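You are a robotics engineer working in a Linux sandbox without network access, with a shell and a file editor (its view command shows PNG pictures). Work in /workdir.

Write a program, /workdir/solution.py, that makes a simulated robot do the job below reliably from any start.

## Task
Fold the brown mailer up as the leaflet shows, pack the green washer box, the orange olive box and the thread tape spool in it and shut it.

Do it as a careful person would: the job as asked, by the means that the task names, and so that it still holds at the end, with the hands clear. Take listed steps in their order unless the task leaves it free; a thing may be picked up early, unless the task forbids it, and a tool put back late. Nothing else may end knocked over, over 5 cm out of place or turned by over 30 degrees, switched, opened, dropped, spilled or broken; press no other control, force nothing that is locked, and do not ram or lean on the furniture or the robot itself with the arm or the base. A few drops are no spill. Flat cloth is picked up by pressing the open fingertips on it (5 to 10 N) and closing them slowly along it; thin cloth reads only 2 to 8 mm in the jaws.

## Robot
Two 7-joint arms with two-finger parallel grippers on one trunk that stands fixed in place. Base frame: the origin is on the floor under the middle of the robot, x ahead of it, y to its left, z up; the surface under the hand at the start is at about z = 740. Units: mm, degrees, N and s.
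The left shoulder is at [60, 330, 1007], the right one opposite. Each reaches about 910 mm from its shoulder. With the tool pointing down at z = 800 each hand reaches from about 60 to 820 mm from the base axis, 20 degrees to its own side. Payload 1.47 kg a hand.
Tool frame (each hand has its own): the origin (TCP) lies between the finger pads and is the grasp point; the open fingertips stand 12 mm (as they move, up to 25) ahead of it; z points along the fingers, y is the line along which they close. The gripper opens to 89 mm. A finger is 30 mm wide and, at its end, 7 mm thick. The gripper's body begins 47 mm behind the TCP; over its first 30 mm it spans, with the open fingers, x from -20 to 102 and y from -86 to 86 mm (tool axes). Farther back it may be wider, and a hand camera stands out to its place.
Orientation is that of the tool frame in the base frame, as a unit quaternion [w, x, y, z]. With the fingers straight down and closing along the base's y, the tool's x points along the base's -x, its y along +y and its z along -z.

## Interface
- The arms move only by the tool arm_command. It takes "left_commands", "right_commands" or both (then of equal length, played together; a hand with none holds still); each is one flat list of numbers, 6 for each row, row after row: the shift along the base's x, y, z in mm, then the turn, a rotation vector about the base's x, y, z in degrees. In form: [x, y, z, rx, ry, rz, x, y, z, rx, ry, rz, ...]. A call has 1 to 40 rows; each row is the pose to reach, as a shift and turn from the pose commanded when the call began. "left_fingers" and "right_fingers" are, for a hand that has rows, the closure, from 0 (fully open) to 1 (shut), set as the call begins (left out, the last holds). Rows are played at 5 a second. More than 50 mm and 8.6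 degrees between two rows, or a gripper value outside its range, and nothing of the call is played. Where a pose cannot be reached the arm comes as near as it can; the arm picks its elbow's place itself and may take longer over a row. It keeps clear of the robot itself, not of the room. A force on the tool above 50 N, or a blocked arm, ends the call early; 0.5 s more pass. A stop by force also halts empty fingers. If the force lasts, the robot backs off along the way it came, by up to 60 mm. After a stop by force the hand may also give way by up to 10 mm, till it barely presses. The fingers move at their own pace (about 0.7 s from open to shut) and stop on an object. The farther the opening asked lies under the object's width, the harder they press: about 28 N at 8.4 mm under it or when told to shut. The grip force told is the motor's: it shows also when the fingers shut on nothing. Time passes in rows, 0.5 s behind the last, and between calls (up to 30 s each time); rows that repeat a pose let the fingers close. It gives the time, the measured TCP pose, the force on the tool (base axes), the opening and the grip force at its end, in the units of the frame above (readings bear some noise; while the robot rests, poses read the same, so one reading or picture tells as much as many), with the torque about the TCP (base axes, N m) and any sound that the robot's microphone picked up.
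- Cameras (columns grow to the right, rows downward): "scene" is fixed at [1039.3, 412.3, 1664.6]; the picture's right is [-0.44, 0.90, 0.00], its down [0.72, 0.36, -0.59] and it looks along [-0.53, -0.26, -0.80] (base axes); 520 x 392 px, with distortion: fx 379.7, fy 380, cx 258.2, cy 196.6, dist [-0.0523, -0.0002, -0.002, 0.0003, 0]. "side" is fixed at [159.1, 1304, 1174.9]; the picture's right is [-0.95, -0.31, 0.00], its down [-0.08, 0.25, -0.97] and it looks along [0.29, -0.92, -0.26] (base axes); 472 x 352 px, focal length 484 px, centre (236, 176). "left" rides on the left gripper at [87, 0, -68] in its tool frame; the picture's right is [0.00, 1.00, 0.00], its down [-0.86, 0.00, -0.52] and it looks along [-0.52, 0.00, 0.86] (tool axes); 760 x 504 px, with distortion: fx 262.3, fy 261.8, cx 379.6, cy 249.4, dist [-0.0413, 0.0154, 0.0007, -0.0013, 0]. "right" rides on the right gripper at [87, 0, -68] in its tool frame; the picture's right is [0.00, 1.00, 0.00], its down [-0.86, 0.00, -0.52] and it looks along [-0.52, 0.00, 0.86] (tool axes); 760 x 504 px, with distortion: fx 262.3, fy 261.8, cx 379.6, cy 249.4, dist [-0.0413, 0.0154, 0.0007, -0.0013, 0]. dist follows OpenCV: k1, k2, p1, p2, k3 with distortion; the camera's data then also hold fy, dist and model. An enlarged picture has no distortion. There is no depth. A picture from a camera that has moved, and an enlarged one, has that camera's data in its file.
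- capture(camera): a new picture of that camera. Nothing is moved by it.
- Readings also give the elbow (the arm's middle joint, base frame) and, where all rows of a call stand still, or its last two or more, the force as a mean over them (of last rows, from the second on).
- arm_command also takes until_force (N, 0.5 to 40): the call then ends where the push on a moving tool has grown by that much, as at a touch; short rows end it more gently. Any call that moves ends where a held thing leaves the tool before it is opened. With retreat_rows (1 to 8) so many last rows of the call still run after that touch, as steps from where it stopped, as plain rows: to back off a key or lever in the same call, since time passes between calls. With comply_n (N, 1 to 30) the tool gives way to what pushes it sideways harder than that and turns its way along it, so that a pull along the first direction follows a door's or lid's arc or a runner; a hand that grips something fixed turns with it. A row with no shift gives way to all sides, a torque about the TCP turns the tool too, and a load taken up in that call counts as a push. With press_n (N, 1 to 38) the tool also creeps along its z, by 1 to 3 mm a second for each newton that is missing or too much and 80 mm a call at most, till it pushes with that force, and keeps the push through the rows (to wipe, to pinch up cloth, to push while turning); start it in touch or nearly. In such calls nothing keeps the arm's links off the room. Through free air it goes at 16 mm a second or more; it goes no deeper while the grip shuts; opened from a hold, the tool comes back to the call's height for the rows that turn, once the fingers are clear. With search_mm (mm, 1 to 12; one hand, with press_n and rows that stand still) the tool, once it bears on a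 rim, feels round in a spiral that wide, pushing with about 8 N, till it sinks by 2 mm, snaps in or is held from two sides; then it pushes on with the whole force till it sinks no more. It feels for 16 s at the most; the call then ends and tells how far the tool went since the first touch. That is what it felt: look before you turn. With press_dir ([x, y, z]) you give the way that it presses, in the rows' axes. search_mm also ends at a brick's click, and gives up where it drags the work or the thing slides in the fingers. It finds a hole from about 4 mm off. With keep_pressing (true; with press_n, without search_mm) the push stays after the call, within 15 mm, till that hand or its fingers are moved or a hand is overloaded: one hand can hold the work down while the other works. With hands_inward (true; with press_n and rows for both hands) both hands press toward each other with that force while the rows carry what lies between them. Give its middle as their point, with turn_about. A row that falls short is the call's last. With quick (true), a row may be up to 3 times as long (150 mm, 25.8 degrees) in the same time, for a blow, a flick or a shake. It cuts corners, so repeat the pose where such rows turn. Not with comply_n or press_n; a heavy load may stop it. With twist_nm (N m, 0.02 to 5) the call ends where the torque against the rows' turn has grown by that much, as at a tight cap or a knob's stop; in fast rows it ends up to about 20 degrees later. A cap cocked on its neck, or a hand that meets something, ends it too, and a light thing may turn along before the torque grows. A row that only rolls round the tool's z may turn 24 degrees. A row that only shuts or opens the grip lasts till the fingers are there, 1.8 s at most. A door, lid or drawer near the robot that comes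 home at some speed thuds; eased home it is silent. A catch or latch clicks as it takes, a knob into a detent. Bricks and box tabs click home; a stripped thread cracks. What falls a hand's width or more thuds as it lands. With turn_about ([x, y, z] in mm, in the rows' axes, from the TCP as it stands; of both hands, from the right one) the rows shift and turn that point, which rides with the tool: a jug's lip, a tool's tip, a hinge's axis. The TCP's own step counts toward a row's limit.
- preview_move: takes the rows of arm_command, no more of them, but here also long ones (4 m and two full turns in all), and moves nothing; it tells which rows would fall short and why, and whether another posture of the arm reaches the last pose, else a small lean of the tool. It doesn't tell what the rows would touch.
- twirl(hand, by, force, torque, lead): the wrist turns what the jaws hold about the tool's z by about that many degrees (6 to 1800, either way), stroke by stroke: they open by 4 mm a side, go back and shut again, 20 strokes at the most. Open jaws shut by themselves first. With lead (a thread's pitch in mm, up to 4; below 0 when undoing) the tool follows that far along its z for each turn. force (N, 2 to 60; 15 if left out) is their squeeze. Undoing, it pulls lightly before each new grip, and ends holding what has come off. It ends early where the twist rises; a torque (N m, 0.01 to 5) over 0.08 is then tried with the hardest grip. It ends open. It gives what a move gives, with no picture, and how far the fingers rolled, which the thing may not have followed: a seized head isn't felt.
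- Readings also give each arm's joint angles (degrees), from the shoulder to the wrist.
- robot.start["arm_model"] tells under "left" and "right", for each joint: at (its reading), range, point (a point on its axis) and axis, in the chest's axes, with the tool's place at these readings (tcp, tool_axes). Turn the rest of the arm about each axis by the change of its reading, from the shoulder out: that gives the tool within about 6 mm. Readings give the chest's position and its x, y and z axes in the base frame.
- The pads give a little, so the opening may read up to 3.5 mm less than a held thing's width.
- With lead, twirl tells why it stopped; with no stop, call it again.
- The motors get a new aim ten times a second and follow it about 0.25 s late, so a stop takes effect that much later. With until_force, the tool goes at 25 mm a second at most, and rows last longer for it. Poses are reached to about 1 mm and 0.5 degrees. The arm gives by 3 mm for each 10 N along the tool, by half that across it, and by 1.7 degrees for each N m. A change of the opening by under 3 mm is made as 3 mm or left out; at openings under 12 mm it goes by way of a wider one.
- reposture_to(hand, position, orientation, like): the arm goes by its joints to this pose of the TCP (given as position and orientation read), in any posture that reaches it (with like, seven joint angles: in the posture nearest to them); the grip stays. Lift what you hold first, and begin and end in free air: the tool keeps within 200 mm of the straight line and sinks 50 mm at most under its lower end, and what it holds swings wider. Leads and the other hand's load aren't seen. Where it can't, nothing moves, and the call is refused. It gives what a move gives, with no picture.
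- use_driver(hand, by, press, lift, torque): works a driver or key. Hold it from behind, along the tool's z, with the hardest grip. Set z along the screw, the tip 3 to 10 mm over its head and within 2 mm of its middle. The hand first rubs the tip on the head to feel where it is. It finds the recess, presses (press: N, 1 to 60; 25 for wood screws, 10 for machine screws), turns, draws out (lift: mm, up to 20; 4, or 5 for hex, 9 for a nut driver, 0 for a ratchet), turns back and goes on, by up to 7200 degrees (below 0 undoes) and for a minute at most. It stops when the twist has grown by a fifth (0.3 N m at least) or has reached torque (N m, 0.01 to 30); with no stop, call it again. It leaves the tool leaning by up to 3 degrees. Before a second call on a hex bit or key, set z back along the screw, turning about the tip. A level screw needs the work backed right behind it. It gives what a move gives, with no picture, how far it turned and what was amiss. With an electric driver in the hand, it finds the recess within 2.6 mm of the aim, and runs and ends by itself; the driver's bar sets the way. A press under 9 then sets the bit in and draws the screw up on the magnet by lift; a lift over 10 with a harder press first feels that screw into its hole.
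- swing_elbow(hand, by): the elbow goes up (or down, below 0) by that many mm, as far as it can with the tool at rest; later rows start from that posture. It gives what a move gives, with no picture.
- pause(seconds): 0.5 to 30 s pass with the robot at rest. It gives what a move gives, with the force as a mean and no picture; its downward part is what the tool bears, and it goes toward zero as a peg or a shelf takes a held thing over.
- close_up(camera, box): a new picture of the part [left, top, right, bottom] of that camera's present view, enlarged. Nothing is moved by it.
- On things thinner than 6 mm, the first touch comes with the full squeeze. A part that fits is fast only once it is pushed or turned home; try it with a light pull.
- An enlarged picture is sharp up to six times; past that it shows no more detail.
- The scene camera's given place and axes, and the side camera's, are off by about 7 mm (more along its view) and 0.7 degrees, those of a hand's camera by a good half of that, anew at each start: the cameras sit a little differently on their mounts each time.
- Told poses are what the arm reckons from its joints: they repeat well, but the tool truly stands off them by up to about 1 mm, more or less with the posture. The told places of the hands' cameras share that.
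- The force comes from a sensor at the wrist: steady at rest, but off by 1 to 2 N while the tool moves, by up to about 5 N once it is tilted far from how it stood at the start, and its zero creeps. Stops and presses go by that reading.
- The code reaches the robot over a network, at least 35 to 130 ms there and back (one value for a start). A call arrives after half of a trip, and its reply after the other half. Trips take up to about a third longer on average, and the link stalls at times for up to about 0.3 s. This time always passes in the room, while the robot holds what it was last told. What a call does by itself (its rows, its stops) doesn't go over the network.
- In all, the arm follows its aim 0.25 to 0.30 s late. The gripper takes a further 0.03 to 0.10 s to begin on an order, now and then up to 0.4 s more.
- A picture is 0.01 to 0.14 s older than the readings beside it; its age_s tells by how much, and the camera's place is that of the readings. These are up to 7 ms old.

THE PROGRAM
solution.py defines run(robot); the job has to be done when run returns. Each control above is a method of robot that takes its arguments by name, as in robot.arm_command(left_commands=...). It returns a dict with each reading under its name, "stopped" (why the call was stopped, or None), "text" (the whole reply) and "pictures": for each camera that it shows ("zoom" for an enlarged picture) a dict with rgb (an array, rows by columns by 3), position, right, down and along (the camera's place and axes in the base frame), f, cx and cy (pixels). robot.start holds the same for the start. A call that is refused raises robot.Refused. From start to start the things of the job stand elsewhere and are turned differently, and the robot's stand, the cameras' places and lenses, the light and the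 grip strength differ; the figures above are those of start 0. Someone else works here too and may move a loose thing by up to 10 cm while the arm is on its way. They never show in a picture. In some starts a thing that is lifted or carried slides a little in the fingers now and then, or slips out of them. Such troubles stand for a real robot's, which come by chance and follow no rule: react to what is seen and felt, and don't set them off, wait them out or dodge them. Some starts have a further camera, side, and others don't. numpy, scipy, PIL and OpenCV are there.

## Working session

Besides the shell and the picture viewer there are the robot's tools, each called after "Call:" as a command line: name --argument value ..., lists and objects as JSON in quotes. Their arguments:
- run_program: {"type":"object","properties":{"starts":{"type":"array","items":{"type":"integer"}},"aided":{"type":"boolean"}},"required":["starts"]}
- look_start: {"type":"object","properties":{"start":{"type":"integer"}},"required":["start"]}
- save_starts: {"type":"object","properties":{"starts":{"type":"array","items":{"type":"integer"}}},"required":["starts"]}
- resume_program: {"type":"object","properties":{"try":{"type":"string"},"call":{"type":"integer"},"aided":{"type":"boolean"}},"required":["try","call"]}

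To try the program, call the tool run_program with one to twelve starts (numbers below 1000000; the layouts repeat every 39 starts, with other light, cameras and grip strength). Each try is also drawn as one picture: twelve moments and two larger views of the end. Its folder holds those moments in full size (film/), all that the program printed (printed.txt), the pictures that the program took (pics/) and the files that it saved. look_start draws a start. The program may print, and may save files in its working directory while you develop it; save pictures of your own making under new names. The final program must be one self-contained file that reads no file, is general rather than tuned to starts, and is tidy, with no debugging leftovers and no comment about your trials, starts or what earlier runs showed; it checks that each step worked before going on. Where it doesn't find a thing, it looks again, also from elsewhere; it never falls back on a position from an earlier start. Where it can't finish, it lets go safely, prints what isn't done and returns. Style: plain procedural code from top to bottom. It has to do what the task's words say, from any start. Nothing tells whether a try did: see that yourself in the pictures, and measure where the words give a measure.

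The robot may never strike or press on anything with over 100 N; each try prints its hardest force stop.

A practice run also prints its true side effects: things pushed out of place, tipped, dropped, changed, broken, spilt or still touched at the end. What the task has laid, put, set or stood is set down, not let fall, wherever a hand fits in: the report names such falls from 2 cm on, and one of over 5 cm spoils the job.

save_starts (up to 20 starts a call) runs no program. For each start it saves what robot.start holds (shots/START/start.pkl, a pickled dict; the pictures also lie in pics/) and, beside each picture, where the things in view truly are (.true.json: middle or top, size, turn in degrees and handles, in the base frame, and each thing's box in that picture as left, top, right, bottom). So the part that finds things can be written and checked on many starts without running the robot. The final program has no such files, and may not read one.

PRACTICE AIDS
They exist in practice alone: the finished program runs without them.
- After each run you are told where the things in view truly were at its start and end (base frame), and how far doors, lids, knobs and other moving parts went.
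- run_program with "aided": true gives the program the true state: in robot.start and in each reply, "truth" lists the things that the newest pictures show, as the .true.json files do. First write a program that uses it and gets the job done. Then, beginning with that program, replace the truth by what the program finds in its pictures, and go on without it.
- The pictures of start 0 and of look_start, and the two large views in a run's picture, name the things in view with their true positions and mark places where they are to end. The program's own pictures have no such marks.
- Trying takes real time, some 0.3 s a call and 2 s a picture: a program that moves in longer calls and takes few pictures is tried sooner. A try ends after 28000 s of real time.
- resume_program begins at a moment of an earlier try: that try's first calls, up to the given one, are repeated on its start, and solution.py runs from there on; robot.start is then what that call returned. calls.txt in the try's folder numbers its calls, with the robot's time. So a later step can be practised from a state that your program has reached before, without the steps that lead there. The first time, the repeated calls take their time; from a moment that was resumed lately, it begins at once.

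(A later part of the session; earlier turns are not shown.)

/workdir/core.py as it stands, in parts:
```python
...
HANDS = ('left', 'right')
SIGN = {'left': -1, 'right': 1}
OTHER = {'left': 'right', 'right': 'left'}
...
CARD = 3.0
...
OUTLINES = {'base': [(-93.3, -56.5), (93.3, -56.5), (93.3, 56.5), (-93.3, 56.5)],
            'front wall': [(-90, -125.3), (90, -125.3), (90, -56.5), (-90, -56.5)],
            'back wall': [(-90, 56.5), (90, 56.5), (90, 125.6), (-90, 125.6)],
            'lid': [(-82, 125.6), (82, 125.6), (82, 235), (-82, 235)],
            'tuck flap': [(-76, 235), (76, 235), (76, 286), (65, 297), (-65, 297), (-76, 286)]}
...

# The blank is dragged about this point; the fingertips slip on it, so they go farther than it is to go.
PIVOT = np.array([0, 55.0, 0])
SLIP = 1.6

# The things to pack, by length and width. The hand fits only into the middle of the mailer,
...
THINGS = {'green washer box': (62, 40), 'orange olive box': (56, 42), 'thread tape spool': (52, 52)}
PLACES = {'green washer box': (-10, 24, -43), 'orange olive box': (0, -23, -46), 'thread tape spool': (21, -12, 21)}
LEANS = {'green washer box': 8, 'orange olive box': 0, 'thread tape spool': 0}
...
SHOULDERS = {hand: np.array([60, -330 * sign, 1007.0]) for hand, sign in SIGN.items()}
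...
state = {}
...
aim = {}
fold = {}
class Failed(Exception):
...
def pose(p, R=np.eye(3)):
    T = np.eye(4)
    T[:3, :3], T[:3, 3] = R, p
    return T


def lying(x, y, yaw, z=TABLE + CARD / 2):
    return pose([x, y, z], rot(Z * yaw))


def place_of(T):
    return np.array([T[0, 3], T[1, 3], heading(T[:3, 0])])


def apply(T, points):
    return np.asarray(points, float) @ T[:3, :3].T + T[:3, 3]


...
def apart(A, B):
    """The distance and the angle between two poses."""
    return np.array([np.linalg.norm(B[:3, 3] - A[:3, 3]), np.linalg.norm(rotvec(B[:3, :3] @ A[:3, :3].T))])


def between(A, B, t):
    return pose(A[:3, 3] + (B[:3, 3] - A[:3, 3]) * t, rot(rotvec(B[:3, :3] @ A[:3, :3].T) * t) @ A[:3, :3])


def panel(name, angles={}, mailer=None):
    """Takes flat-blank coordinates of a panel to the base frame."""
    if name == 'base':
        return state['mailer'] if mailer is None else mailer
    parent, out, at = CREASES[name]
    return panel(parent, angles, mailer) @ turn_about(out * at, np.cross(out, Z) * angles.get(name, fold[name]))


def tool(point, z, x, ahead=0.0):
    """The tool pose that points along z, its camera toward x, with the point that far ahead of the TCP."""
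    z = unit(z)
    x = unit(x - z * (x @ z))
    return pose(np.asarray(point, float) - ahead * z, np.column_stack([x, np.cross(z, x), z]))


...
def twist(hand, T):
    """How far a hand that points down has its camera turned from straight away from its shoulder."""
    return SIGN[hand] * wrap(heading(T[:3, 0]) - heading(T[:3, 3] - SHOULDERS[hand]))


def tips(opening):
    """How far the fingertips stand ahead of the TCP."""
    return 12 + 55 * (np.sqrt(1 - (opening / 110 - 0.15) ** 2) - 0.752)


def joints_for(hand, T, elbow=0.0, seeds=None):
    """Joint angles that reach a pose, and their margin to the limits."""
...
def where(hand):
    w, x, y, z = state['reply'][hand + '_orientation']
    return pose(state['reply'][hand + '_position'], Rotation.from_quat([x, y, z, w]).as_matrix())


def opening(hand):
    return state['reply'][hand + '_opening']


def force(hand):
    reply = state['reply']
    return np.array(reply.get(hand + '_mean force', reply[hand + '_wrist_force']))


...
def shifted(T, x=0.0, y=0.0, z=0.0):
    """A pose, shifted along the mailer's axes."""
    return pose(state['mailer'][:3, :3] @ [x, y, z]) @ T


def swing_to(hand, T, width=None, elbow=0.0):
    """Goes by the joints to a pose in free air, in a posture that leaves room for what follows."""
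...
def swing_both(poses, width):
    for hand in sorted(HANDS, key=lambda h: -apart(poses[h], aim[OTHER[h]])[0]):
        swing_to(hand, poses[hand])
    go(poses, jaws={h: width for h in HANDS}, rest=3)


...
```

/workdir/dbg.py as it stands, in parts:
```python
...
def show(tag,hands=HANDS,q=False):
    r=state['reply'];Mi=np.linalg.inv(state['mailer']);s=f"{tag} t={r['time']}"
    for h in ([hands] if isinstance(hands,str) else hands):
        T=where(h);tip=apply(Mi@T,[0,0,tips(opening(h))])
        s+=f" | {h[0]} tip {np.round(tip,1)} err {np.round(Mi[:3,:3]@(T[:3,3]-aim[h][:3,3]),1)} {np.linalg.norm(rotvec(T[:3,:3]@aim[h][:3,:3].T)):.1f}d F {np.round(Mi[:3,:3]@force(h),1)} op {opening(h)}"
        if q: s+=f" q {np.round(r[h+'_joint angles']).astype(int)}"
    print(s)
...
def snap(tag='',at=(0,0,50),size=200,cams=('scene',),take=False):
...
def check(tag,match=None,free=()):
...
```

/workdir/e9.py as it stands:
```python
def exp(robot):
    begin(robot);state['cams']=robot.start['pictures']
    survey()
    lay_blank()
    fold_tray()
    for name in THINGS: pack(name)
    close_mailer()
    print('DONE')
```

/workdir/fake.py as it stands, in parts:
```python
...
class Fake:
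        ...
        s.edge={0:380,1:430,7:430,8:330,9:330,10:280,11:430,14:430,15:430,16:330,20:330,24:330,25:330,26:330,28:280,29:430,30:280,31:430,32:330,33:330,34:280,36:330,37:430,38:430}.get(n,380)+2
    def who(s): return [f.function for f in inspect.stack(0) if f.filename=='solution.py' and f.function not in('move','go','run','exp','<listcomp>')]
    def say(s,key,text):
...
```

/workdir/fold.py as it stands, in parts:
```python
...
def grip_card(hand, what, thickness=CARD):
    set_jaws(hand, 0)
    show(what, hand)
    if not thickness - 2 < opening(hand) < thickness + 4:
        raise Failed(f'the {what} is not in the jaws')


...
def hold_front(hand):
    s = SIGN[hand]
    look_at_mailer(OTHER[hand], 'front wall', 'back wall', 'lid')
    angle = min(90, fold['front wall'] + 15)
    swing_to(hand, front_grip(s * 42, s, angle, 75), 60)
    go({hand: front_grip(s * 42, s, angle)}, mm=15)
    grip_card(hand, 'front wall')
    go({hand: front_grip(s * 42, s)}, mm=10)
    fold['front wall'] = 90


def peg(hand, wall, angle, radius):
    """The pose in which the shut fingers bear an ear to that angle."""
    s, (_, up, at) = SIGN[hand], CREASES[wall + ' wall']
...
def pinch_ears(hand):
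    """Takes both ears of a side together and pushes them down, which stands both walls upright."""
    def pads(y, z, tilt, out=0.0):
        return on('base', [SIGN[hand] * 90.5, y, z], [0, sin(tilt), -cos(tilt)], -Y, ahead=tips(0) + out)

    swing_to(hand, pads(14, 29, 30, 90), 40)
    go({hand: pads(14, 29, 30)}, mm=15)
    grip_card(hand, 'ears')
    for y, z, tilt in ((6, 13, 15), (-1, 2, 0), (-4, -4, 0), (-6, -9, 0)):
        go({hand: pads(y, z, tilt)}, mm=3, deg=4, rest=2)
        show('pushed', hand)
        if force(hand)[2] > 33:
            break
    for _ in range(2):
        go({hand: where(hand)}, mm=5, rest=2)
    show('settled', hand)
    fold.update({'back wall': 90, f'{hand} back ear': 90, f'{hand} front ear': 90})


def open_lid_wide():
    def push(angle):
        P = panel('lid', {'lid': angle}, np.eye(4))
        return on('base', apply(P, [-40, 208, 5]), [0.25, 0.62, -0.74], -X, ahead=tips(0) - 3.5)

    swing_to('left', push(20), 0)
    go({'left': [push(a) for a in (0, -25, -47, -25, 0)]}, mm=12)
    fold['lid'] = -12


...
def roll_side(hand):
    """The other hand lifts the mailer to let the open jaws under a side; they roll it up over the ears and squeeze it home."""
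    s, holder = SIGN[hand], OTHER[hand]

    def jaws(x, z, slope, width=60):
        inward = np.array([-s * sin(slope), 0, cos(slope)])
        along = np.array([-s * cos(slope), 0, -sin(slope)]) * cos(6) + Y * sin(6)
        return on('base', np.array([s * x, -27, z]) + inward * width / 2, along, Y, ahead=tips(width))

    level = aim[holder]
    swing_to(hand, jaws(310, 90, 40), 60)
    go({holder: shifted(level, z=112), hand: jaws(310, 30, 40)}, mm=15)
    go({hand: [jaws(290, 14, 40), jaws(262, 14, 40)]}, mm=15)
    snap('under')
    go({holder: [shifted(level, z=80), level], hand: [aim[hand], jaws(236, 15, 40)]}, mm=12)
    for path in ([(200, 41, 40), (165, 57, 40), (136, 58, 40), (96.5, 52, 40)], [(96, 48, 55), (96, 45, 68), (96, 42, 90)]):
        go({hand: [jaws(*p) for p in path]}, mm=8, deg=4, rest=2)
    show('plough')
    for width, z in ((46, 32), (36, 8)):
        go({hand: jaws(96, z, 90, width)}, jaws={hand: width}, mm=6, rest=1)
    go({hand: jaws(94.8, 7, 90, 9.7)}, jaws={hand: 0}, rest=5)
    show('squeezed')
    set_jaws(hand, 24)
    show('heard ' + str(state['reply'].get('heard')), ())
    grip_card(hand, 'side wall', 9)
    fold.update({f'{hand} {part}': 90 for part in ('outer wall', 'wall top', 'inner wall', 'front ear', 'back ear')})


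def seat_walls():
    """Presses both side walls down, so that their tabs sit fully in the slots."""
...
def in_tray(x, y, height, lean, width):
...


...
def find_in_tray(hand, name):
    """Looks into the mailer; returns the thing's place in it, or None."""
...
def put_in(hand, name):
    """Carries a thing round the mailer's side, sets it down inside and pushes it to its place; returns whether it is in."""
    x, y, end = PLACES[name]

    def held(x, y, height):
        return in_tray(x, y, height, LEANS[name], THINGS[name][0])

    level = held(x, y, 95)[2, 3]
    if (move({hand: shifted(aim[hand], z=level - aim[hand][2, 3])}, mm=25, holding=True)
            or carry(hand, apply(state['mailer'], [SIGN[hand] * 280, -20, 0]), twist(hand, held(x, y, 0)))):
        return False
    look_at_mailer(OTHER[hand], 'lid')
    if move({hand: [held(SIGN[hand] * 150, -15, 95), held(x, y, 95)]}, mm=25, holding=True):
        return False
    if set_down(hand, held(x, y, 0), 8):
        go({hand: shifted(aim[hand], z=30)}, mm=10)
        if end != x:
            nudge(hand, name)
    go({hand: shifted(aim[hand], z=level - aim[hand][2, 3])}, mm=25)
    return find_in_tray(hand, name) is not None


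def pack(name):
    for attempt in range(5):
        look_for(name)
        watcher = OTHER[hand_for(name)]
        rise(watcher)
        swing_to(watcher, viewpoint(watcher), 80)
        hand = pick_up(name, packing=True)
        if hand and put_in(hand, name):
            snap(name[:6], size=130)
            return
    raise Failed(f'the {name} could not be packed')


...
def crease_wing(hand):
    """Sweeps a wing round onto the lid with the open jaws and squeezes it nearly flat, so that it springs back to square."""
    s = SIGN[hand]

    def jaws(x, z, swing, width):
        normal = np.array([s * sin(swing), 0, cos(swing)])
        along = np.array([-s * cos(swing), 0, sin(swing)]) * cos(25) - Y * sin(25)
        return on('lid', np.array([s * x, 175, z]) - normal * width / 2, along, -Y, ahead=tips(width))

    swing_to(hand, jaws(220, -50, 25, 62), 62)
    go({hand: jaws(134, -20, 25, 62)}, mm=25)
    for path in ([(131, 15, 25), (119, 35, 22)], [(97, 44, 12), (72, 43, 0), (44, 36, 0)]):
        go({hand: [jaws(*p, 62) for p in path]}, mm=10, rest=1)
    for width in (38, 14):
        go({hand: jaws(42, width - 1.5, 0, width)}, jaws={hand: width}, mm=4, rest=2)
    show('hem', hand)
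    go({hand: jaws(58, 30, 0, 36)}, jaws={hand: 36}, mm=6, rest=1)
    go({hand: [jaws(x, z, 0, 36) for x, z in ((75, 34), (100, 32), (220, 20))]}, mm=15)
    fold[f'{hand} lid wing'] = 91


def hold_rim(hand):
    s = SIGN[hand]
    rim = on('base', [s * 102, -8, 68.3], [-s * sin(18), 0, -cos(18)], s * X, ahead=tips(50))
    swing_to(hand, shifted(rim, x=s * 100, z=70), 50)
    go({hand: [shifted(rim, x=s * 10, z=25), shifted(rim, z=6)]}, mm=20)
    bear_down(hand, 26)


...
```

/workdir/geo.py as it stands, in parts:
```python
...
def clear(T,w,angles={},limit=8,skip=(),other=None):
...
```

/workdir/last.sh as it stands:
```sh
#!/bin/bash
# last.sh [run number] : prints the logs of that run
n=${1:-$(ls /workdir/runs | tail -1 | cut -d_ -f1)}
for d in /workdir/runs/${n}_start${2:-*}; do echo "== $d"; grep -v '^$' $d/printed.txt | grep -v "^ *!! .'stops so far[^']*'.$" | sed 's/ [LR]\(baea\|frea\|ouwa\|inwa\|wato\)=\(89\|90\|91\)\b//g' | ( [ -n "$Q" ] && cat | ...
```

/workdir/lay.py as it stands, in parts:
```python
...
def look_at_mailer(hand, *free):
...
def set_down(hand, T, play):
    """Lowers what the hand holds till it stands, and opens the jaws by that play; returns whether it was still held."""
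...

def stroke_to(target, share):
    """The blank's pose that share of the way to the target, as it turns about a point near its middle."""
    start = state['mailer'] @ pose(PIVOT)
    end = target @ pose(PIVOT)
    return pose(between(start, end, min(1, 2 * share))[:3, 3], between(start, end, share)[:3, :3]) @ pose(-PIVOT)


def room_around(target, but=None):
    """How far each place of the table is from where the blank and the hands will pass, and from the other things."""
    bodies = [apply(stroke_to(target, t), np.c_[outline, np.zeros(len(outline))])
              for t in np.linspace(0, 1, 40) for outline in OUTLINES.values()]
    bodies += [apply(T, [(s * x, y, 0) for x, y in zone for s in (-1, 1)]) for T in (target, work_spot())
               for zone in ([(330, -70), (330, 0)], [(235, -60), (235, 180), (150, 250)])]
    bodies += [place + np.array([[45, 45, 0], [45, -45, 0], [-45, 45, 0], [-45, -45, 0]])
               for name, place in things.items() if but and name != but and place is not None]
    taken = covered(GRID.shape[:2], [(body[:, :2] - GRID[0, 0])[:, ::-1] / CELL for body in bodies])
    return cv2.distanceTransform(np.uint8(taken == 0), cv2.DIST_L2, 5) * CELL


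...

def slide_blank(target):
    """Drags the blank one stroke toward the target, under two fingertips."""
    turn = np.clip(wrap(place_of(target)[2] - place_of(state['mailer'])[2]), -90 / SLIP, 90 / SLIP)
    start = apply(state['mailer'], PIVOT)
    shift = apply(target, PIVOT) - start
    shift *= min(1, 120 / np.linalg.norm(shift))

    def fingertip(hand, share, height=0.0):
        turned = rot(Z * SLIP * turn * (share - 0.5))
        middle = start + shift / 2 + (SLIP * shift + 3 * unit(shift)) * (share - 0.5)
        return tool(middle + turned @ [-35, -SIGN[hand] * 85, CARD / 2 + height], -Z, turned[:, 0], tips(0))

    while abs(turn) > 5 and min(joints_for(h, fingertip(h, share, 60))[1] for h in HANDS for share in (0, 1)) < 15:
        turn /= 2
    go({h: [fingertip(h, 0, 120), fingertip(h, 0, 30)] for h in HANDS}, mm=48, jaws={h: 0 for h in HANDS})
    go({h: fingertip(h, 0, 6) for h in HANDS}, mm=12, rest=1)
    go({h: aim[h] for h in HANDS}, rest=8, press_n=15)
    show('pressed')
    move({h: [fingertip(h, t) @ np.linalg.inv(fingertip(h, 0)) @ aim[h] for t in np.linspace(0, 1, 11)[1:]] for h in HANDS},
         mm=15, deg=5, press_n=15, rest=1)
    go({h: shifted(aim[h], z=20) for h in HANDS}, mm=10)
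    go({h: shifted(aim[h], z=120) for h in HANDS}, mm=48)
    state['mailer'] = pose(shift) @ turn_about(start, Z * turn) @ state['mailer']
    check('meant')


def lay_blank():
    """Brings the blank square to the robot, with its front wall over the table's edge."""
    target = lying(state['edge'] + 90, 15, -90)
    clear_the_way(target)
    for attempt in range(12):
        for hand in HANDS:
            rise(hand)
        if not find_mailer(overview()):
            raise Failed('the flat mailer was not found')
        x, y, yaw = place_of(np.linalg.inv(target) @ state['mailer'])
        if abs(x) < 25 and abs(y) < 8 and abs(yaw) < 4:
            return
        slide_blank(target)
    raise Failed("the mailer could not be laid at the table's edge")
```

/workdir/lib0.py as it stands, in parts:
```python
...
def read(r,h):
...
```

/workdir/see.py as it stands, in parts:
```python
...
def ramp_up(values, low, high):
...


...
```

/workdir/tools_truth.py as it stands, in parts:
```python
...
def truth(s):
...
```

View /workdir/v/sheet.png

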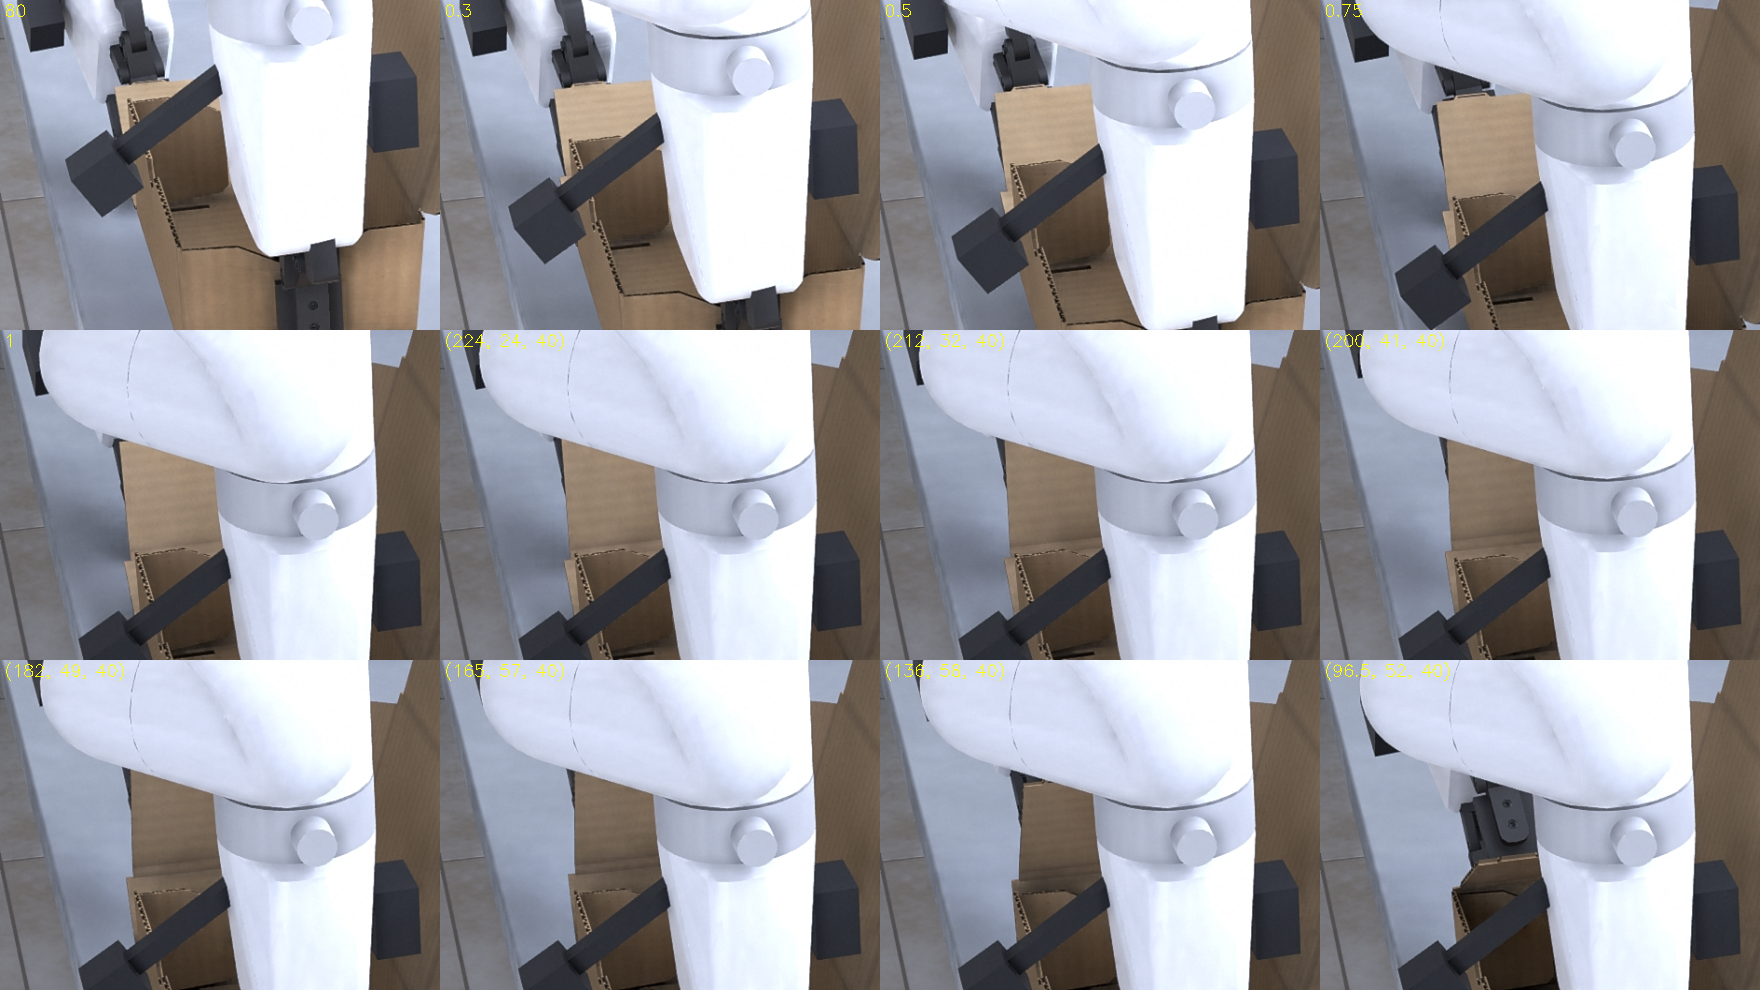

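```bash
cd /workdir && export OMP_NUM_THREADS=1
python3 - <<'E'
import re
s=open('lay.py').read()
a=s.index("def slide_blank(target):");b=s.index("def lay_blank():")
s=s[:a]+'''def slide_blank(target):
    """Steers the blank toward the target, caught between fingertips that stand in two opposite corners of its outline."""
    path = [stroke_to(target, share) for share in np.linspace(0, 1, 31)]

    def peg(hand, mailer, way, gap=2.0, height=0.0):
        x, y, facing = way * [SIGN[hand], SIGN[hand], 1]
        return mailer @ tool([x * (148.5 + gap), y * (73 + gap), height - CARD / 2 - 0.8], -Z, facing * Y, tips(0))

    def strain(mailer, way):
        poses = {h: peg(h, mailer, way) for h in HANDS}
        return max(2 - (poses['left'][1, 3] - poses['right'][1, 3]) / 130, *(max(
            abs(np.linalg.norm((T[:3, 3] - SHOULDERS[h])[:2]) - 470) / 235, abs(twist(h, T)) / 155,
            (apply(T, 120 * X)[0] - state['edge']) / 470) for h, T in poses.items()))

    ways = [np.array([x, y, facing]) for x in (1, -1) for y in (1, -1) for facing in (1, -1)]
    strains = np.maximum.accumulate([[strain(mailer, way) for mailer in path] for way in ways], axis=1)
    best = np.argmax((strains < 1).sum(1) - np.minimum(strains[:, -1], 1) / 2 - strains[:, 0] / 4)
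    way, path = ways[best], path[:max(2, (strains[best] < 1).sum())]
    swing_both({h: peg(h, path[0], way, 7, 90) for h in HANDS}, 0)
    go({h: peg(h, path[0], way, 7, 12) for h in HANDS}, mm=25)
    if not move({h: peg(h, path[0], way, 7) for h in HANDS}, mm=4, until_force=7, rest=1):
        show('pegs')
        move({h: [peg(h, mailer, way) for mailer in path] for h in HANDS}, mm=12, deg=4, rest=2)
        show('steered')
        state['mailer'] = path[-1]
        go({h: peg(h, path[-1], way, 4, 12) for h in HANDS}, mm=6)
    go({h: shifted(aim[h], z=120) for h in HANDS}, mm=48)
    check('meant')


'''+s[b:]
s=s.replace('''    bodies = [apply(stroke_to(target, t), np.c_[outline, np.zeros(len(outline))])
              for t in np.linspace(0, 1, 40) for outline in OUTLINES.values()]''','''    bodies = [apply(stroke_to(target, t), np.c_[outline, np.zeros(len(outline))])
              for t in np.linspace(0, 1, 40) for outline in [*OUTLINES.values(), [(165, 94), (165, -94), (-165, 94), (-165, -94)]]]''')
open('lay.py','w').write(s)
s=open('core.py').read()
s=s.replace('''# The blank is dragged about this point; the fingertips slip on it, so they go farther than it is to go.
PIVOT = np.array([0, 55.0, 0])
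SLIP = 1.6
''','''PIVOT = np.array([0, 55.0, 0])
''')
open('core.py','w').write(s)
E
cat > k6.py <<'E'
import sys
from tools_truth import truth
for f in ('core.py','see.py','lay.py'): exec(open(f).read())
np.set_printoptions(linewidth=220,suppress=True)
EDGE={0:380,1:430,7:430,8:330,9:330,10:280,11:430,14:430,15:430,16:330,20:330,24:330,25:330,26:330,28:280,29:430,30:280,31:430,32:330,33:330,34:280,36:330,37:430,38:430}
P=[]
def move(paths,**k):
    if isinstance(paths['left'],list): P.append(paths)
    for h,p in paths.items(): aim[h]=p[-1] if isinstance(p,list) else p
go=move;swing_both=lambda p,w:None;show=check=lambda *a:None
for n in range(39):
    m=truth(n)['brown mailer'];state['edge']=EDGE.get(n,380)+2;state['mailer']=lying(*m['centre'][:2],m['yaw']);target=lying(state['edge']+90,15,-90);P.clear();out=f"{n} e{state['edge']} {m['centre']} {m['yaw']}"
    for k in range(5):
        if apart(state['mailer'],target).max()<2: break
        slide_blank(target);p=P[-1]
        mm=min(joints_for(h,T)[1] for h in HANDS for T in p[h][::6]+p[h][-1:])
        out+=f" | n{len(p['left'])} -> {np.round(place_of(state['mailer'])).astype(int)} m{mm:.0f} minx{min(T[0,3] for h in HANDS for T in p[h])-state['edge']:.0f}"
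    if len(P)>1 or mm<25 or n<3: print(out)
E
python3 k6.py; G='ear|front wall|mailer t' ./last.sh 034 7 | tail -14
```

```text
0 e382 [509.0, 78.0, 741.0] -107.0 | n31 -> [472  15 -90] m32 minx15
1 e432 [626.0, -73.0, 741.0] 91.0 | n13 -> [592  50 163] m46 minx39 | n2 -> [589  52 166] m45 minx29 | n2 -> [586  54 170] m42 minx19 | n2 -> [583  55 173] m29 minx11 | n2 -> [580  56 176] m15 minx2
2 e382 [604.0, 66.0, 741.0] -24.0 | n31 -> [472  15 -90] m35 minx15
10 e282 [453.0, 20.0, 741.0] -97.0 | n31 -> [372  15 -90] m15 minx15
12 e382 [640.0, -28.0, 741.0] 121.0 | n13 -> [ 540   56 -179] m34 minx6 | n31 -> [472  15 -90] m32 minx8
20 e332 [497.0, -89.0, 741.0] -114.0 | n31 -> [422  15 -90] m23 minx15
21 e382 [667.0, 11.0, 741.0] 123.0 | n10 -> [577  55 167] m42 minx65 | n2 -> [571  57 171] m40 minx53 | n2 -> [566  58 174] m39 minx42 | n2 -> [560  59 177] m38 minx32 | n31 -> [472  15 -90] m32 minx15
24 e332 [517.0, -69.0, 741.0] -105.0 | n31 -> [422  15 -90] m23 minx15
26 e332 [441.0, 74.0, 741.0] -111.0 | n31 -> [422  15 -90] m23 minx15
28 e282 [545.0, 220.0, 741.0] 129.0 | n12 -> [ 446  115 -179] m12 minx13 | n31 -> [372  15 -90] m15 minx15
30 e282 [422.0, 22.0, 741.0] -98.0 | n31 -> [372  15 -90] m15 minx15
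31 e432 [626.0, 163.0, 741.0] 103.0 | n9 -> [604 125 148] m51 minx86 | n2 -> [601 122 152] m26 minx72 | n2 -> [598 120 156] m30 minx60 | n2 -> [595 118 159] m23 minx48 | n2 -> [591 116 163] m11 minx37
32 e332 [457.0, 11.0, 741.0] -118.0 | n31 -> [422  15 -90] m23 minx15
33 e332 [572.0, 18.0, 741.0] 148.0 | n9 -> [ 507   50 -179] m29 minx24 | n31 -> [422  15 -90] m23 minx15
34 e282 [414.0, 20.0, 741.0] -99.0 | n31 -> [372  15 -90] m15 minx15
35 e382 [622.0, 32.0, 741.0] 134.0 | n9 -> [562  59 170] m38 minx45 | n2 -> [557  60 174] m37 minx34 | n2 -> [553  61 177] m36 minx25 | n31 -> [472  15 -90] m32 minx15
@ mailer t=68.4 match 0.99 [524.3 -2. -88.3] ERR [0.9 0.3 0.4]
@ mailer t=86.1 match 0.79 [522.8 -0.4 -88.3] ERR [-0.7 2. 0.4]
@ mailer t=128.4 match 0.81 [491.9 -18.7 -82.3] ERR [-0.1 2.9 0.4] bawa=32/33
@ mailer t=163.9 match 0.97 [489.2 1.2 -89.8] ERR [-0. 3.2 0.2] frwa=72/70 bawa=62/62 li=-2/-1
front wall t=173.7 | r tip [41.8 -57.9 35.4] err [-0.2 0.1 0.7] 0.1d F [0.3 -0.2 0.8] op 2.8
ear t=186.1 | l tip [-60.2 46.1 33.3] err [-0.7 0.1 0.1] 0.2d F [-3.7 -0.8 1.] op 0.0
ear t=200.4 | l tip [-62. -33. 22.3] err [-0.3 0.2 -0.2] 0.2d F [-1.9 1. 0.6] op 0.0
@ mailer t=211.9 match 0.93 [493.4 -15.2 -89.5] ERR [2.8 -1.1 0.4] frwa=71/71 bawa=65 li=-2
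front wall t=220.2 | l tip [-41.8 -58.7 34.9] err [0.2 -0. 0.2] 0.2d F [-0.7 0.2 0.8] op 2.8
ear t=232.6 | r tip [59.5 45.9 33.8] err [0.1 -0.2 0.5] 0.1d F [3. -1.8 0.5] op 0.0
ear t=246.8 | r tip [62.2 -32.8 23.2] err [0.5 0.4 0.7] 0.2d F [1.2 0.4 -0.1] op 0.0
ears ANG bawa=57 frwa=90 Lbaea=63 Lfrea=75 Rbaea=74 Rfrea=82 ([493.0, -13.0, 742.0], -90.0, 0)
ears t=261.1 | r tip [90.1 13.8 28.9] err [-0.5 -0.2 0.1] 0.4d F [0.4 -1. -0.6] op 3.2
heard None t=311.8
```

```bash
cd /workdir && grep -n "def " steps2.py; sed -n '/def wing/,/^def /p;/def crease_wing/,/^def /p;/def fold_wing/,/^def /p' steps2.py | head -60; G='.' W=250 ./last.sh 034 28 | sed -n '/^tray/,$p' | grep -v "stops so far.*\]$" | cut -c1-250; grep -o "brown mailer l[a-z]* lid wing turns[^;]*" runs/034_start28/*.txt
```

```text
3:def rim_finger(hand, height=0.0):
8:def hold_rim(hand):
16:def seat_walls():
17:    def spot(h, height):
30:def let_go_rim(hand):
34:def tuck_grip(hand, angle, out=0.0):
39:def crease_tuck(hand):
53:def wing_jaws(hand, u, z, swing, width):
63:def crease_wing(hand):
80:def straddle(lid, tuck, width, pitch=None, reach=None):
95:def shut_lid(hand):
96:    def part(path, **options):
112:def wall_grip(hand, out=0.0):
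116:def hold_wall(hand):
124:def let_go_wall(hand):
130:def leave_wing(hand):
def wing_jaws(hand, u, z, swing, width):
    s = SIGN[hand]
    normal = np.array([s * sin(swing), 0, cos(swing)])
    along = np.array([-s * cos(swing), 0, sin(swing)]) * cos(25) - Y * sin(25)
    return on('lid', np.array([s * u, 175, z]) - normal * width / 2, along, -Y, ahead=tips(width))


WING_PATH = ((134, -20, 25), (131, 15, 25), (119, 35, 22), (97, 44, 12), (72, 43, 0), (44, 36, 0))


def crease_wing(hand):
def crease_wing(hand):
    s = SIGN[hand]
    swing_to(hand, wing_jaws(hand, 220, -50, 25, 62), 62)
    go({hand: wing_jaws(hand, *WING_PATH[0], 62)}, mm=25)
    for part in (WING_PATH[1:3], WING_PATH[3:]):
        go({hand: [wing_jaws(hand, *p, 62) for p in part]}, mm=10, rest=1)
        show('sweep', hand, True)
        snap('sweep', at=(s * 60, 50, 120), size=130, cams=('scene',))
    for width in (38, 14):
        go({hand: wing_jaws(hand, 42, width - 1.5, 0, width)}, jaws={hand: width}, mm=4, rest=2)
    show('hem', hand)
    snap('hem', at=(s * 60, 50, 120), size=130, cams=('scene',))
    leave_wing(hand)
    snap('wing', at=(s * 60, 50, 120), size=130, cams=('scene',))
    fold[f'{hand} lid wing'] = 92


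def straddle(lid, tuck, width, pitch=None, reach=None):
tray ANG ([418.0, -1.0, 741.0], -90.0, 0)
@ green washer box t=547.2 | g [326 440 256] s0.81 ERR [0. 1.] -1
grasped t=552.4 | l tip [-441.3 -86.7 9.1] err [0.1 0.2 0.8] 0.2d F [0. -0.4 0.3] op 62.0
@ mailer t=560.5 match 0.94 [418.6 -0.4 -89.8] ERR [0.6 0.9 -0.1] li=-14
set down t=567.7 | l tip [-10. 23.9 12.] err [0. 0. 0.] 0.0d F [-0.1 0.1 0.5] op 62.0
nudged t=577.1 | l tip [-4.4 24.1 9.2] err [0.1 0.1 0.6] 0.0d F [0. 0. 1.1] op 0.0
@ green washer box t=580.7 | g [442 46 90] s0.82 ERR [0. 1.] 0
green ANG bawa=89 frwa=89 li=-12 ([418.0, -1.0, 741.0], -90.0, 0)
@ orange olive box t=591.7 | o [474 488 114] s0.77 ERR [-1. 2.] 0
grasped t=597.2 | l tip [-488.3 57.5 5.1] err [-0.2 0.1 -0.] 0.1d F [-0.1 -0.2 0.1] op 56.1
@ mailer t=605.9 match 0.93 [418.7 -0.6 -89.7] ERR [0.7 0.7 -0.1] li=-14
set down t=613.5 | l tip [-0.1 -23.1 8.2] err [0. 0. 0.] 0.0d F [0.2 0.2 0.2] op 56.1
nudged t=620.3 | l tip [43.1 -22.9 10.7] err [0. 0. 0.] 0.0d F [-0.4 -0.4 0.1] op 0.0
@ orange olive box t=624.5 | o [397 -3 90] s0.67 ERR [1. 0.] -1
orange ANG bawa=89 frwa=89 li=-12 ([418.0, -4.0, 741.0], -89.0, 0)
@ thread tape spool t=641.9 | t [603 -300 10] s0.75 ERR [1. -4.] -0
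grasped t=647.9 | r tip [299.9 182.5 2.9] err [-0.3 -0.3 -0.1] 0.3d F [-0.9 -0.6 -0.6] op 51.9
@ mailer t=652.7 match 0.89 [417.3 -3.1 -89.4] ERR [-0.7 0.5 -0.2] li=-14
set down t=659.9 | r tip [21.1 -11.7 21.7] err [0. 0. 0.] 0.0d F [-0.7 -0.4 -0.6] op 51.7
@ thread tape spool t=666.3 | t [415 -26 104] s0.48 ERR [12. -2.] -0
thread ANG bawa=89 frwa=89 li=-12 ([418.0, -4.0, 741.0], -89.0, 0)
@ mailer t=678.4 match 0.89 [417.2 -3.1 -89.4] ERR [-0.8 0.6 -0.2] li=-14
side wall t=690.6 | r tip [90.6 -15. 28.2] err [0.6 -0.1 0.1] 0.3d F [-0.9 -0.5 -1.2] op 9.7
tuck flap t=699.1 | l tip [-36. 89.4 200.8] err [0.3 -0.1 0.] 0.1d F [-0.1 -0. -0.9] op 2.9
hem t=724.6 | l tip [-44.8 63.5 118.5] err [-2.3 0.2 -0.2] 0.1d F [-4.2 -0.7 -1.] op 33.2
side wall t=740.7 | l tip [-90.4 -15. 27.7] err [-0.5 -0. -0.3] 0.2d F [-0.8 0.3 1.1] op 9.7
hem t=762.0 | r tip [41.7 63.7 117.9] err [-0.3 0.6 -0.4] 0.3d F [-1.2 -1.9 -0.2] op 14.1
wings ANG Lliwi=54 Rliwi=92 ([416.0, 0.0, 741.0], -90.0, 0)
@ mailer t=776.0 match 0.99 [417.2 1.8 -89.6] ERR [1. 1.6 0.4] li=-3/-2 tufl=56/57 Lliwi=53/54 Rliwi=77/92 OVERRIDE
FAILED the hand found nothing to press on
end t=789.6 | l tip [-102.5 -8. 54.9] err [-0.5 -0.1 0.5] 0.2d F [-0.1 0.6 -0.3] op 50.4 | r tip [197.8 -16.2 224.5] err [0.2 0.3 -0.3] 0.1d F [-0.9 -0.3 -1.1] op 80.3
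failed ANG bawa=89 frwa=90 Lliwi=57 Rliwi=92 tufl=57 ([419.0, -8.0, 741.0], -92.0, 0)
```

```bash
cd /workdir && export OMP_NUM_THREADS=1
python3 - <<'E'
s=open('lay.py').read()
s=s.replace('''    return pose(between(start, end, min(1, 2 * share))[:3, 3], between(start, end, share)[:3, :3]) @ pose(-PIVOT)''',
'''    return pose(between(start, end, min(1, 3 * share))[:3, 3], between(start, end, share)[:3, :3]) @ pose(-PIVOT)''')
s=s.replace("[:2]) - 470) / 235","[:2]) - 470) / 245")
open('lay.py','w').write(s)
s=open('core.py').read()
s=s.replace("'orange olive box': (0, -23, -46)","'orange olive box': (-14, -23, -46)")
open('core.py','w').write(s)
s=open('fold.py').read()
def rep(a,b):
    global s
    assert s.count(a)==1,a
    s=s.replace(a,b)
def repdef(name,text):
    global s
    a=s.index(f'def {name}(');b=s.index('\n\n\n',a)
    s=s[:a]+text.strip('\n')+s[b:]
rep('''    fold['front wall'] = 90


def peg''','''    fold['front wall'] = 90
    look_at_mailer(OTHER[hand], 'back wall')


def peg''')
rep('''    for y, z, tilt in ((6, 13, 15), (-1, 2, 0), (-4, -4, 0), (-6, -9, 0)):
        go({hand: pads(y, z, tilt)}, mm=3, deg=4, rest=2)
        show('pushed', hand)
        if force(hand)[2] > 33:
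            break
    for _ in range(2):
        go({hand: where(hand)}, mm=5, rest=2)
    show('settled', hand)
''','''    for y, z, tilt in ((6, 13, 15), (-1, 2, 0), (-5, -5, 0), (-7, -9, 0), (-8, -12, 0), (-9, -15, 0)):
        go({hand: shifted(pads(y, z, tilt), x=SIGN[hand] * 2)}, mm=3, deg=4, rest=2)
        tip = apply(np.linalg.inv(state['mailer']) @ where(hand), tips(0) * Z)
        if force(hand)[2] > 35 or tip[2] < 3:
            break
    show('pushed', hand)
    snap('pushed')
    go({hand: pads(tip[1], tip[2] + 1, 0)}, mm=4, rest=2)
    show('settled', hand)
''')
rep('''    swing_to(hand, pads(14, 29, 30, 90), 40)
    go({hand: pads(14, 29, 30)}, mm=15)''','''    swing_to(hand, pads(15, 31, 30, 90), 40)
    go({hand: pads(15, 31, 30)}, mm=15)''')
a=s.index("    level = aim[holder]\n");b=s.index("    fold.update({f'{hand} {part}': 90 for part")
s=s[:a]+'''    level = aim[holder]
    swing_to(hand, jaws(300, 90, 20), 60)
    go({holder: shifted(level, z=116), hand: jaws(300, 30, 20)}, mm=15)
    go({hand: [jaws(270, 22, 20), jaws(232, 22, 20)]}, mm=15)
    go({holder: [shifted(level, z=95), level], hand: [aim[hand], jaws(208, 22, 20)]}, mm=12)
    snap('down')
    for path in ([(165, 22, 20), (142, 32, 20), (125, 52, 20), (96.5, 57, 20)], [(96.5, 56, 40), (96, 53, 55), (96, 47, 68), (96, 42, 90)]):
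        go({hand: [jaws(*p) for p in path]}, mm=8, deg=4, rest=2)
        snap('plough')
    for width, z in ((46, 32), (36, 15)):
        go({hand: jaws(96, z, 90, width)}, jaws={hand: width}, mm=6, rest=1)
    go({hand: jaws(94.8, 15, 90, 9.7)}, jaws={hand: 0}, rest=5)
    snap('squeezed')
    if not 7 < opening(hand) < 13:
        raise Failed('the side wall is not in the jaws')
    go({hand: jaws(94.8, -5, 90, 9.7)}, mm=3, rest=2)
    show('dragged', hand)
    go({hand: jaws(94.8, 8, 90, 9.7)}, jaws={hand: 24}, rest=3)
    grip_card(hand, 'side wall', 9)
'''+s[b:]
repdef('nudge','''
def nudge(hand, name, x):
    """Pushes a thing from there to its place, with the shut fingers."""
    def behind(middle, height=1.0):
        return in_tray(min(middle + THINGS[name][0] / 2 + 7.5, 38), PLACES[name][1], height, LEANS[name], 0)

    go({hand: behind(x + 7, 30)}, jaws={hand: 0}, mm=25, rest=3)
    if not move({hand: behind(x + 7)}, mm=5, until_force=6):
        move({hand: behind(PLACES[name][2])}, mm=4, until_force=6, rest=1)
    show('nudged', hand)
    go({hand: [shifted(aim[hand], x=5), shifted(aim[hand], x=5, z=95)]}, mm=25)
''')
a=s.index("    if set_down(hand, held(x, y, 0), 8):");b=s.index("def pack(name)")
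s=s[:a]+'''    if set_down(hand, held(x, y, 0), 8):
        go({hand: shifted(aim[hand], z=30)}, mm=10)
    go({hand: shifted(aim[hand], z=level - aim[hand][2, 3])}, mm=25)
    for attempt in range(3):
        place = find_in_tray(hand, name)
        if place is None or end == x or place[0] < end + 4:
            break
        nudge(hand, name, place[0])
    return place is not None


'''+s[b:]
rep("np.array([s * x, 175, z])","np.array([s * x, 183, z])")
a=s.index("    swing_to(hand, jaws(220, -50, 25, 62), 62)");b=s.index("    for width in (38, 14):")
s=s[:a]+'''    look_at_mailer(hand, 'lid', 'tuck flap')
    swing_to(hand, jaws(220, -50, 28, 66), 66)
    go({hand: jaws(136, -20, 28, 66)}, mm=25)
    for path in ([(134, 15, 28), (121, 37, 28), (103, 47, 28)], [(82, 49, 28), (62, 45, 18), (44, 36, 0)]):
        go({hand: [jaws(*p, 66) for p in path]}, mm=10, rest=1)
        snap('sweep', size=150)
'''+s[b:]
rep("[s * 102, -8, 68.3]","[s * 99, -8, 69.3]")
open('fold.py','w').write(s)
E
python3 k6.py | grep -v "n31 -> \[[0-9 ]*15 -90\] m[23]. minx15$" ; python3 k6.py | grep "|.*|"; ./mk.sh core.py see.py lay.py fold.py dbg.py e9.py; timeout 550 python3 fake.py 16 -q -c --roll_side --crease_wing --slide_blank --nudge 2>&1 | grep -v "^@\|^#" | cut -c1-200 | tail -50
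```

```text
1 e432 [626.0, -73.0, 741.0] 91.0 | n13 -> [593  67 163] m45 minx40 | n2 -> [590  68 166] m41 minx30 | n2 -> [587  69 170] m24 minx20 | n2 -> [584  70 173] m11 minx12 | n2 -> [581  70 176] m-25 minx3
10 e282 [453.0, 20.0, 741.0] -97.0 | n31 -> [372  15 -90] m15 minx15
12 e382 [640.0, -28.0, 741.0] 121.0 | n13 -> [ 526   70 -179] m30 minx-7 | n31 -> [472  15 -90] m32 minx-5
21 e382 [667.0, 11.0, 741.0] 123.0 | n13 -> [ 525   70 -178] m30 minx-10 | n31 -> [472  15 -90] m32 minx-5
28 e282 [545.0, 220.0, 741.0] 129.0 | n12 -> [ 426   70 -179] m14 minx-7 | n31 -> [372  15 -90] m15 minx-5
30 e282 [422.0, 22.0, 741.0] -98.0 | n31 -> [372  15 -90] m15 minx15
31 e432 [626.0, 163.0, 741.0] 103.0 | n11 -> [597  66 159] m47 minx52 | n2 -> [594  67 162] m41 minx41 | n2 -> [590  68 166] m41 minx31 | n2 -> [587  69 169] m25 minx21 | n2 -> [584  70 173] m12 minx12
33 e332 [572.0, 18.0, 741.0] 148.0 | n9 -> [ 490   61 -179] m25 minx6 | n31 -> [422  15 -90] m23 minx8
34 e282 [414.0, 20.0, 741.0] -99.0 | n31 -> [372  15 -90] m15 minx15
35 e382 [622.0, 32.0, 741.0] 134.0 | n11 -> [528  70 179] m31 minx-4 | n31 -> [472  15 -90] m32 minx-6
1 e432 [626.0, -73.0, 741.0] 91.0 | n13 -> [593  67 163] m45 minx40 | n2 -> [590  68 166] m41 minx30 | n2 -> [587  69 170] m24 minx20 | n2 -> [584  70 173] m11 minx12 | n2 -> [581  70 176] m-25 minx3
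12 e382 [640.0, -28.0, 741.0] 121.0 | n13 -> [ 526   70 -179] m30 minx-7 | n31 -> [472  15 -90] m32 minx-5
21 e382 [667.0, 11.0, 741.0] 123.0 | n13 -> [ 525   70 -178] m30 minx-10 | n31 -> [472  15 -90] m32 minx-5
28 e282 [545.0, 220.0, 741.0] 129.0 | n12 -> [ 426   70 -179] m14 minx-7 | n31 -> [372  15 -90] m15 minx-5
31 e432 [626.0, 163.0, 741.0] 103.0 | n11 -> [597  66 159] m47 minx52 | n2 -> [594  67 162] m41 minx41 | n2 -> [590  68 166] m41 minx31 | n2 -> [587  69 169] m25 minx21 | n2 -> [584  70 173] m12 minx12
33 e332 [572.0, 18.0, 741.0] 148.0 | n9 -> [ 490   61 -179] m25 minx6 | n31 -> [422  15 -90] m23 minx8
35 e382 [622.0, 32.0, 741.0] 134.0 | n11 -> [528  70 179] m31 minx-4 | n31 -> [472  15 -90] m32 minx-6
==== start 16
  ## g<swing_to<survey right big swing [  43  -14   -4  117   -1   77 -141] -> [ 22 -22   0 139 -20  35  36]
  ## g<swing_to<survey left big swing [  85  -35  -48  117  -25   88 -136] -> [ 22 -22   0 139 -20  35  36]
FAILED the hand found nothing to press on
time 68 calls 34 pictures 10
```

```bash
cd /workdir && export OMP_NUM_THREADS=1 && python3 - <<'E'
s=open('lay.py').read()
a=s.index("def stroke_to(");b=s.index("def room_around(")
s=s[:a]+'''def stroke_to(target, share):
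    """The blank's pose that share of the way to the target; while it is far turned, it keeps near enough to be reached all round."""
    start, end = state['mailer'] @ pose(PIVOT), target @ pose(PIVOT)
    end[0, 3] -= max(0, end[0, 3] - 530) * ramp_up(apart(start, end)[1] * (1 - share), 35, 70)
    return pose(between(start, end, min(1, 3 * share))[:3, 3], between(start, end, share)[:3, :3]) @ pose(-PIVOT)


'''+s[b:]
open('lay.py','w').write(s)
s=open('fake.py').read()
s=s.replace("not in('move','go','run','exp','<listcomp>')","not in('move','go','run','exp','<listcomp>','g')")
open('fake.py','w').write(s)
E
python3 k6.py | grep "|.*|"; ./mk.sh core.py see.py lay.py fold.py dbg.py e9.py; timeout 550 python3 fake.py 16 -q -c --roll_side --crease_wing --slide_blank --nudge 2>&1 | grep -v "^@\|^#" | cut -c1-200 | tail -50
```

```text
1 e432 [626.0, -73.0, 741.0] 91.0 | n16 -> [ 530   70 -180] m31 minx-54 | n31 -> [522  15 -90] m40 minx-52
12 e382 [640.0, -28.0, 741.0] 121.0 | n13 -> [ 526   70 -179] m30 minx-7 | n31 -> [472  15 -90] m32 minx-5
21 e382 [667.0, 11.0, 741.0] 123.0 | n13 -> [ 525   70 -178] m30 minx-10 | n31 -> [472  15 -90] m32 minx-5
28 e282 [545.0, 220.0, 741.0] 129.0 | n12 -> [ 426   70 -179] m14 minx-7 | n31 -> [372  15 -90] m15 minx-5
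31 e432 [626.0, 163.0, 741.0] 103.0 | n15 -> [ 529   70 -179] m31 minx-55 | n31 -> [522  15 -90] m41 minx-52
33 e332 [572.0, 18.0, 741.0] 148.0 | n9 -> [ 490   61 -179] m25 minx6 | n31 -> [422  15 -90] m23 minx8
35 e382 [622.0, 32.0, 741.0] 134.0 | n11 -> [528  70 179] m31 minx-4 | n31 -> [472  15 -90] m32 minx-6
  ## swing_to<roll_side<fold_tray left swing finger-|lid:15
  ## swing_to<roll_side<fold_tray left swing knuckle+|lid:17
  ## swing_to<roll_side<fold_tray left swing knuckle+|tuck flap:17
  ## swing_to<roll_side<fold_tray left swing finger+|left lid wing:7
  ## swing_to<roll_side<fold_tray left swing knuckle+|left lid wing:17
  ## swing_to<roll_side<fold_tray left swing finger-|left lid wing:8
  ## swing_to<roll_side<fold_tray left swing knuckle-|lid:16
  ## swing_to<roll_side<fold_tray left swing body|lid:15
  ## swing_to<roll_side<fold_tray left swing body|tuck flap:6
  ## swing_to<roll_side<fold_tray left swing knuckle-|left lid wing:9
  ## swing_to<roll_side<fold_tray left swing body|left lid wing:17
  ## roll_side<fold_tray right row knuckle+|right front ear:0
  ## roll_side<fold_tray right row knuckle-|right front ear:1
  ## roll_side<fold_tray right row knuckle+|right back ear:0
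  ## roll_side<fold_tray right row knuckle-|right back ear:1
  ## roll_side<fold_tray left row camera|left lid wing:2
  ## roll_side<fold_tray left row camera|lid:0
  ## roll_side<fold_tray left row camera|tuck flap:1
  ## roll_side<fold_tray left row knuckle-|left front ear:0
  ## roll_side<fold_tray left row body|front wall:2
  ## roll_side<fold_tray left row body|left front ear:1
  ## roll_side<fold_tray left row knuckle+|left front ear:3
  ## roll_side<fold_tray left row knuckle-|left outer wall:0
  ## roll_side<fold_tray left row knuckle+|left wall top:1
  ## roll_side<fold_tray left row knuckle-|left wall top:1
  ## roll_side<fold_tray left row knuckle+|left inner wall:0
  ## roll_side<fold_tray right row camera|right lid wing:2
  ## roll_side<fold_tray right row camera|lid:0
  ## roll_side<fold_tray right row camera|tuck flap:1
  ## roll_side<fold_tray right row body|front wall:2
  ## roll_side<fold_tray right row body|right front ear:1
  ## swing_to<pack left big swing [  43   -1    0  112   -3   66 -135] -> [ 14 -24   0 139  11  63 100]
  ## swing_to<pick_up<pack right big swing [ 16 -23   0 138  11  62 102] -> [  3  -1   0 111   0  70 -90]
  ## swing_to<close_mailer right big swing [  45    0    0  110   -3   67 -134] -> [ 17 -24   0 139  11  62 103]
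  ## swing_to<hold_wall<close_mailer right big swing [ 17 -24   0 139  11  62 103] -> [  34  -37    0  168  -24   33 -126]
  ## swing_to<crease_wing<close_mailer left swing camera|table:18
  ## crease_wing<close_mailer left row body|left lid wing:1
  ## crease_wing<close_mailer left row knuckle-|left lid wing:0
  ## crease_wing<close_mailer left row knuckle+|left lid wing:0
  ## crease_wing<close_mailer left row knuckle+|lid:0
  ## swing_to<hold_wall<close_mailer left big swing [-16  23   0 120  57  85  53] -> [  32  -37    0  168  -22   31 -132]
  ## swing_to<look_at_mailer<crease_wing right big swing [  32  -37    0  168  -22   32 -130] -> [ 15 -23   0 138  11  63 101]
  ## swing_to<crease_wing<close_mailer right swing camera|table:11
  ## crease_wing<close_mailer right row body|right lid wing:1
  ## crease_wing<close_mailer right row knuckle+|right lid wing:0
  ## crease_wing<close_mailer right row knuckle-|right lid wing:0
  ## crease_wing<close_mailer right row knuckle-|lid:0
  ## swing_to<hold_rim<close_mailer left big swing [  31  -37    0  168  -22   31 -132] -> [ 11 -17   0 147  24  49  85]
DONE
time 607 calls 278 pictures 31
```

```bash
cd /workdir && python3 - <<'E'
s=open('fold.py').read()
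a="""    go({'left': [push(a) for a in (0, -25, -47, -25, 0)]}, mm=12)
"""
assert a in s
s=s.replace(a,a+"""    go({'left': [push(20), shifted(push(20), x=-200, y=-30)]})
""")
open('fold.py','w').write(s)
E
./mk.sh core.py see.py lay.py fold.py dbg.py e9.py
```

```text
(no output)
```

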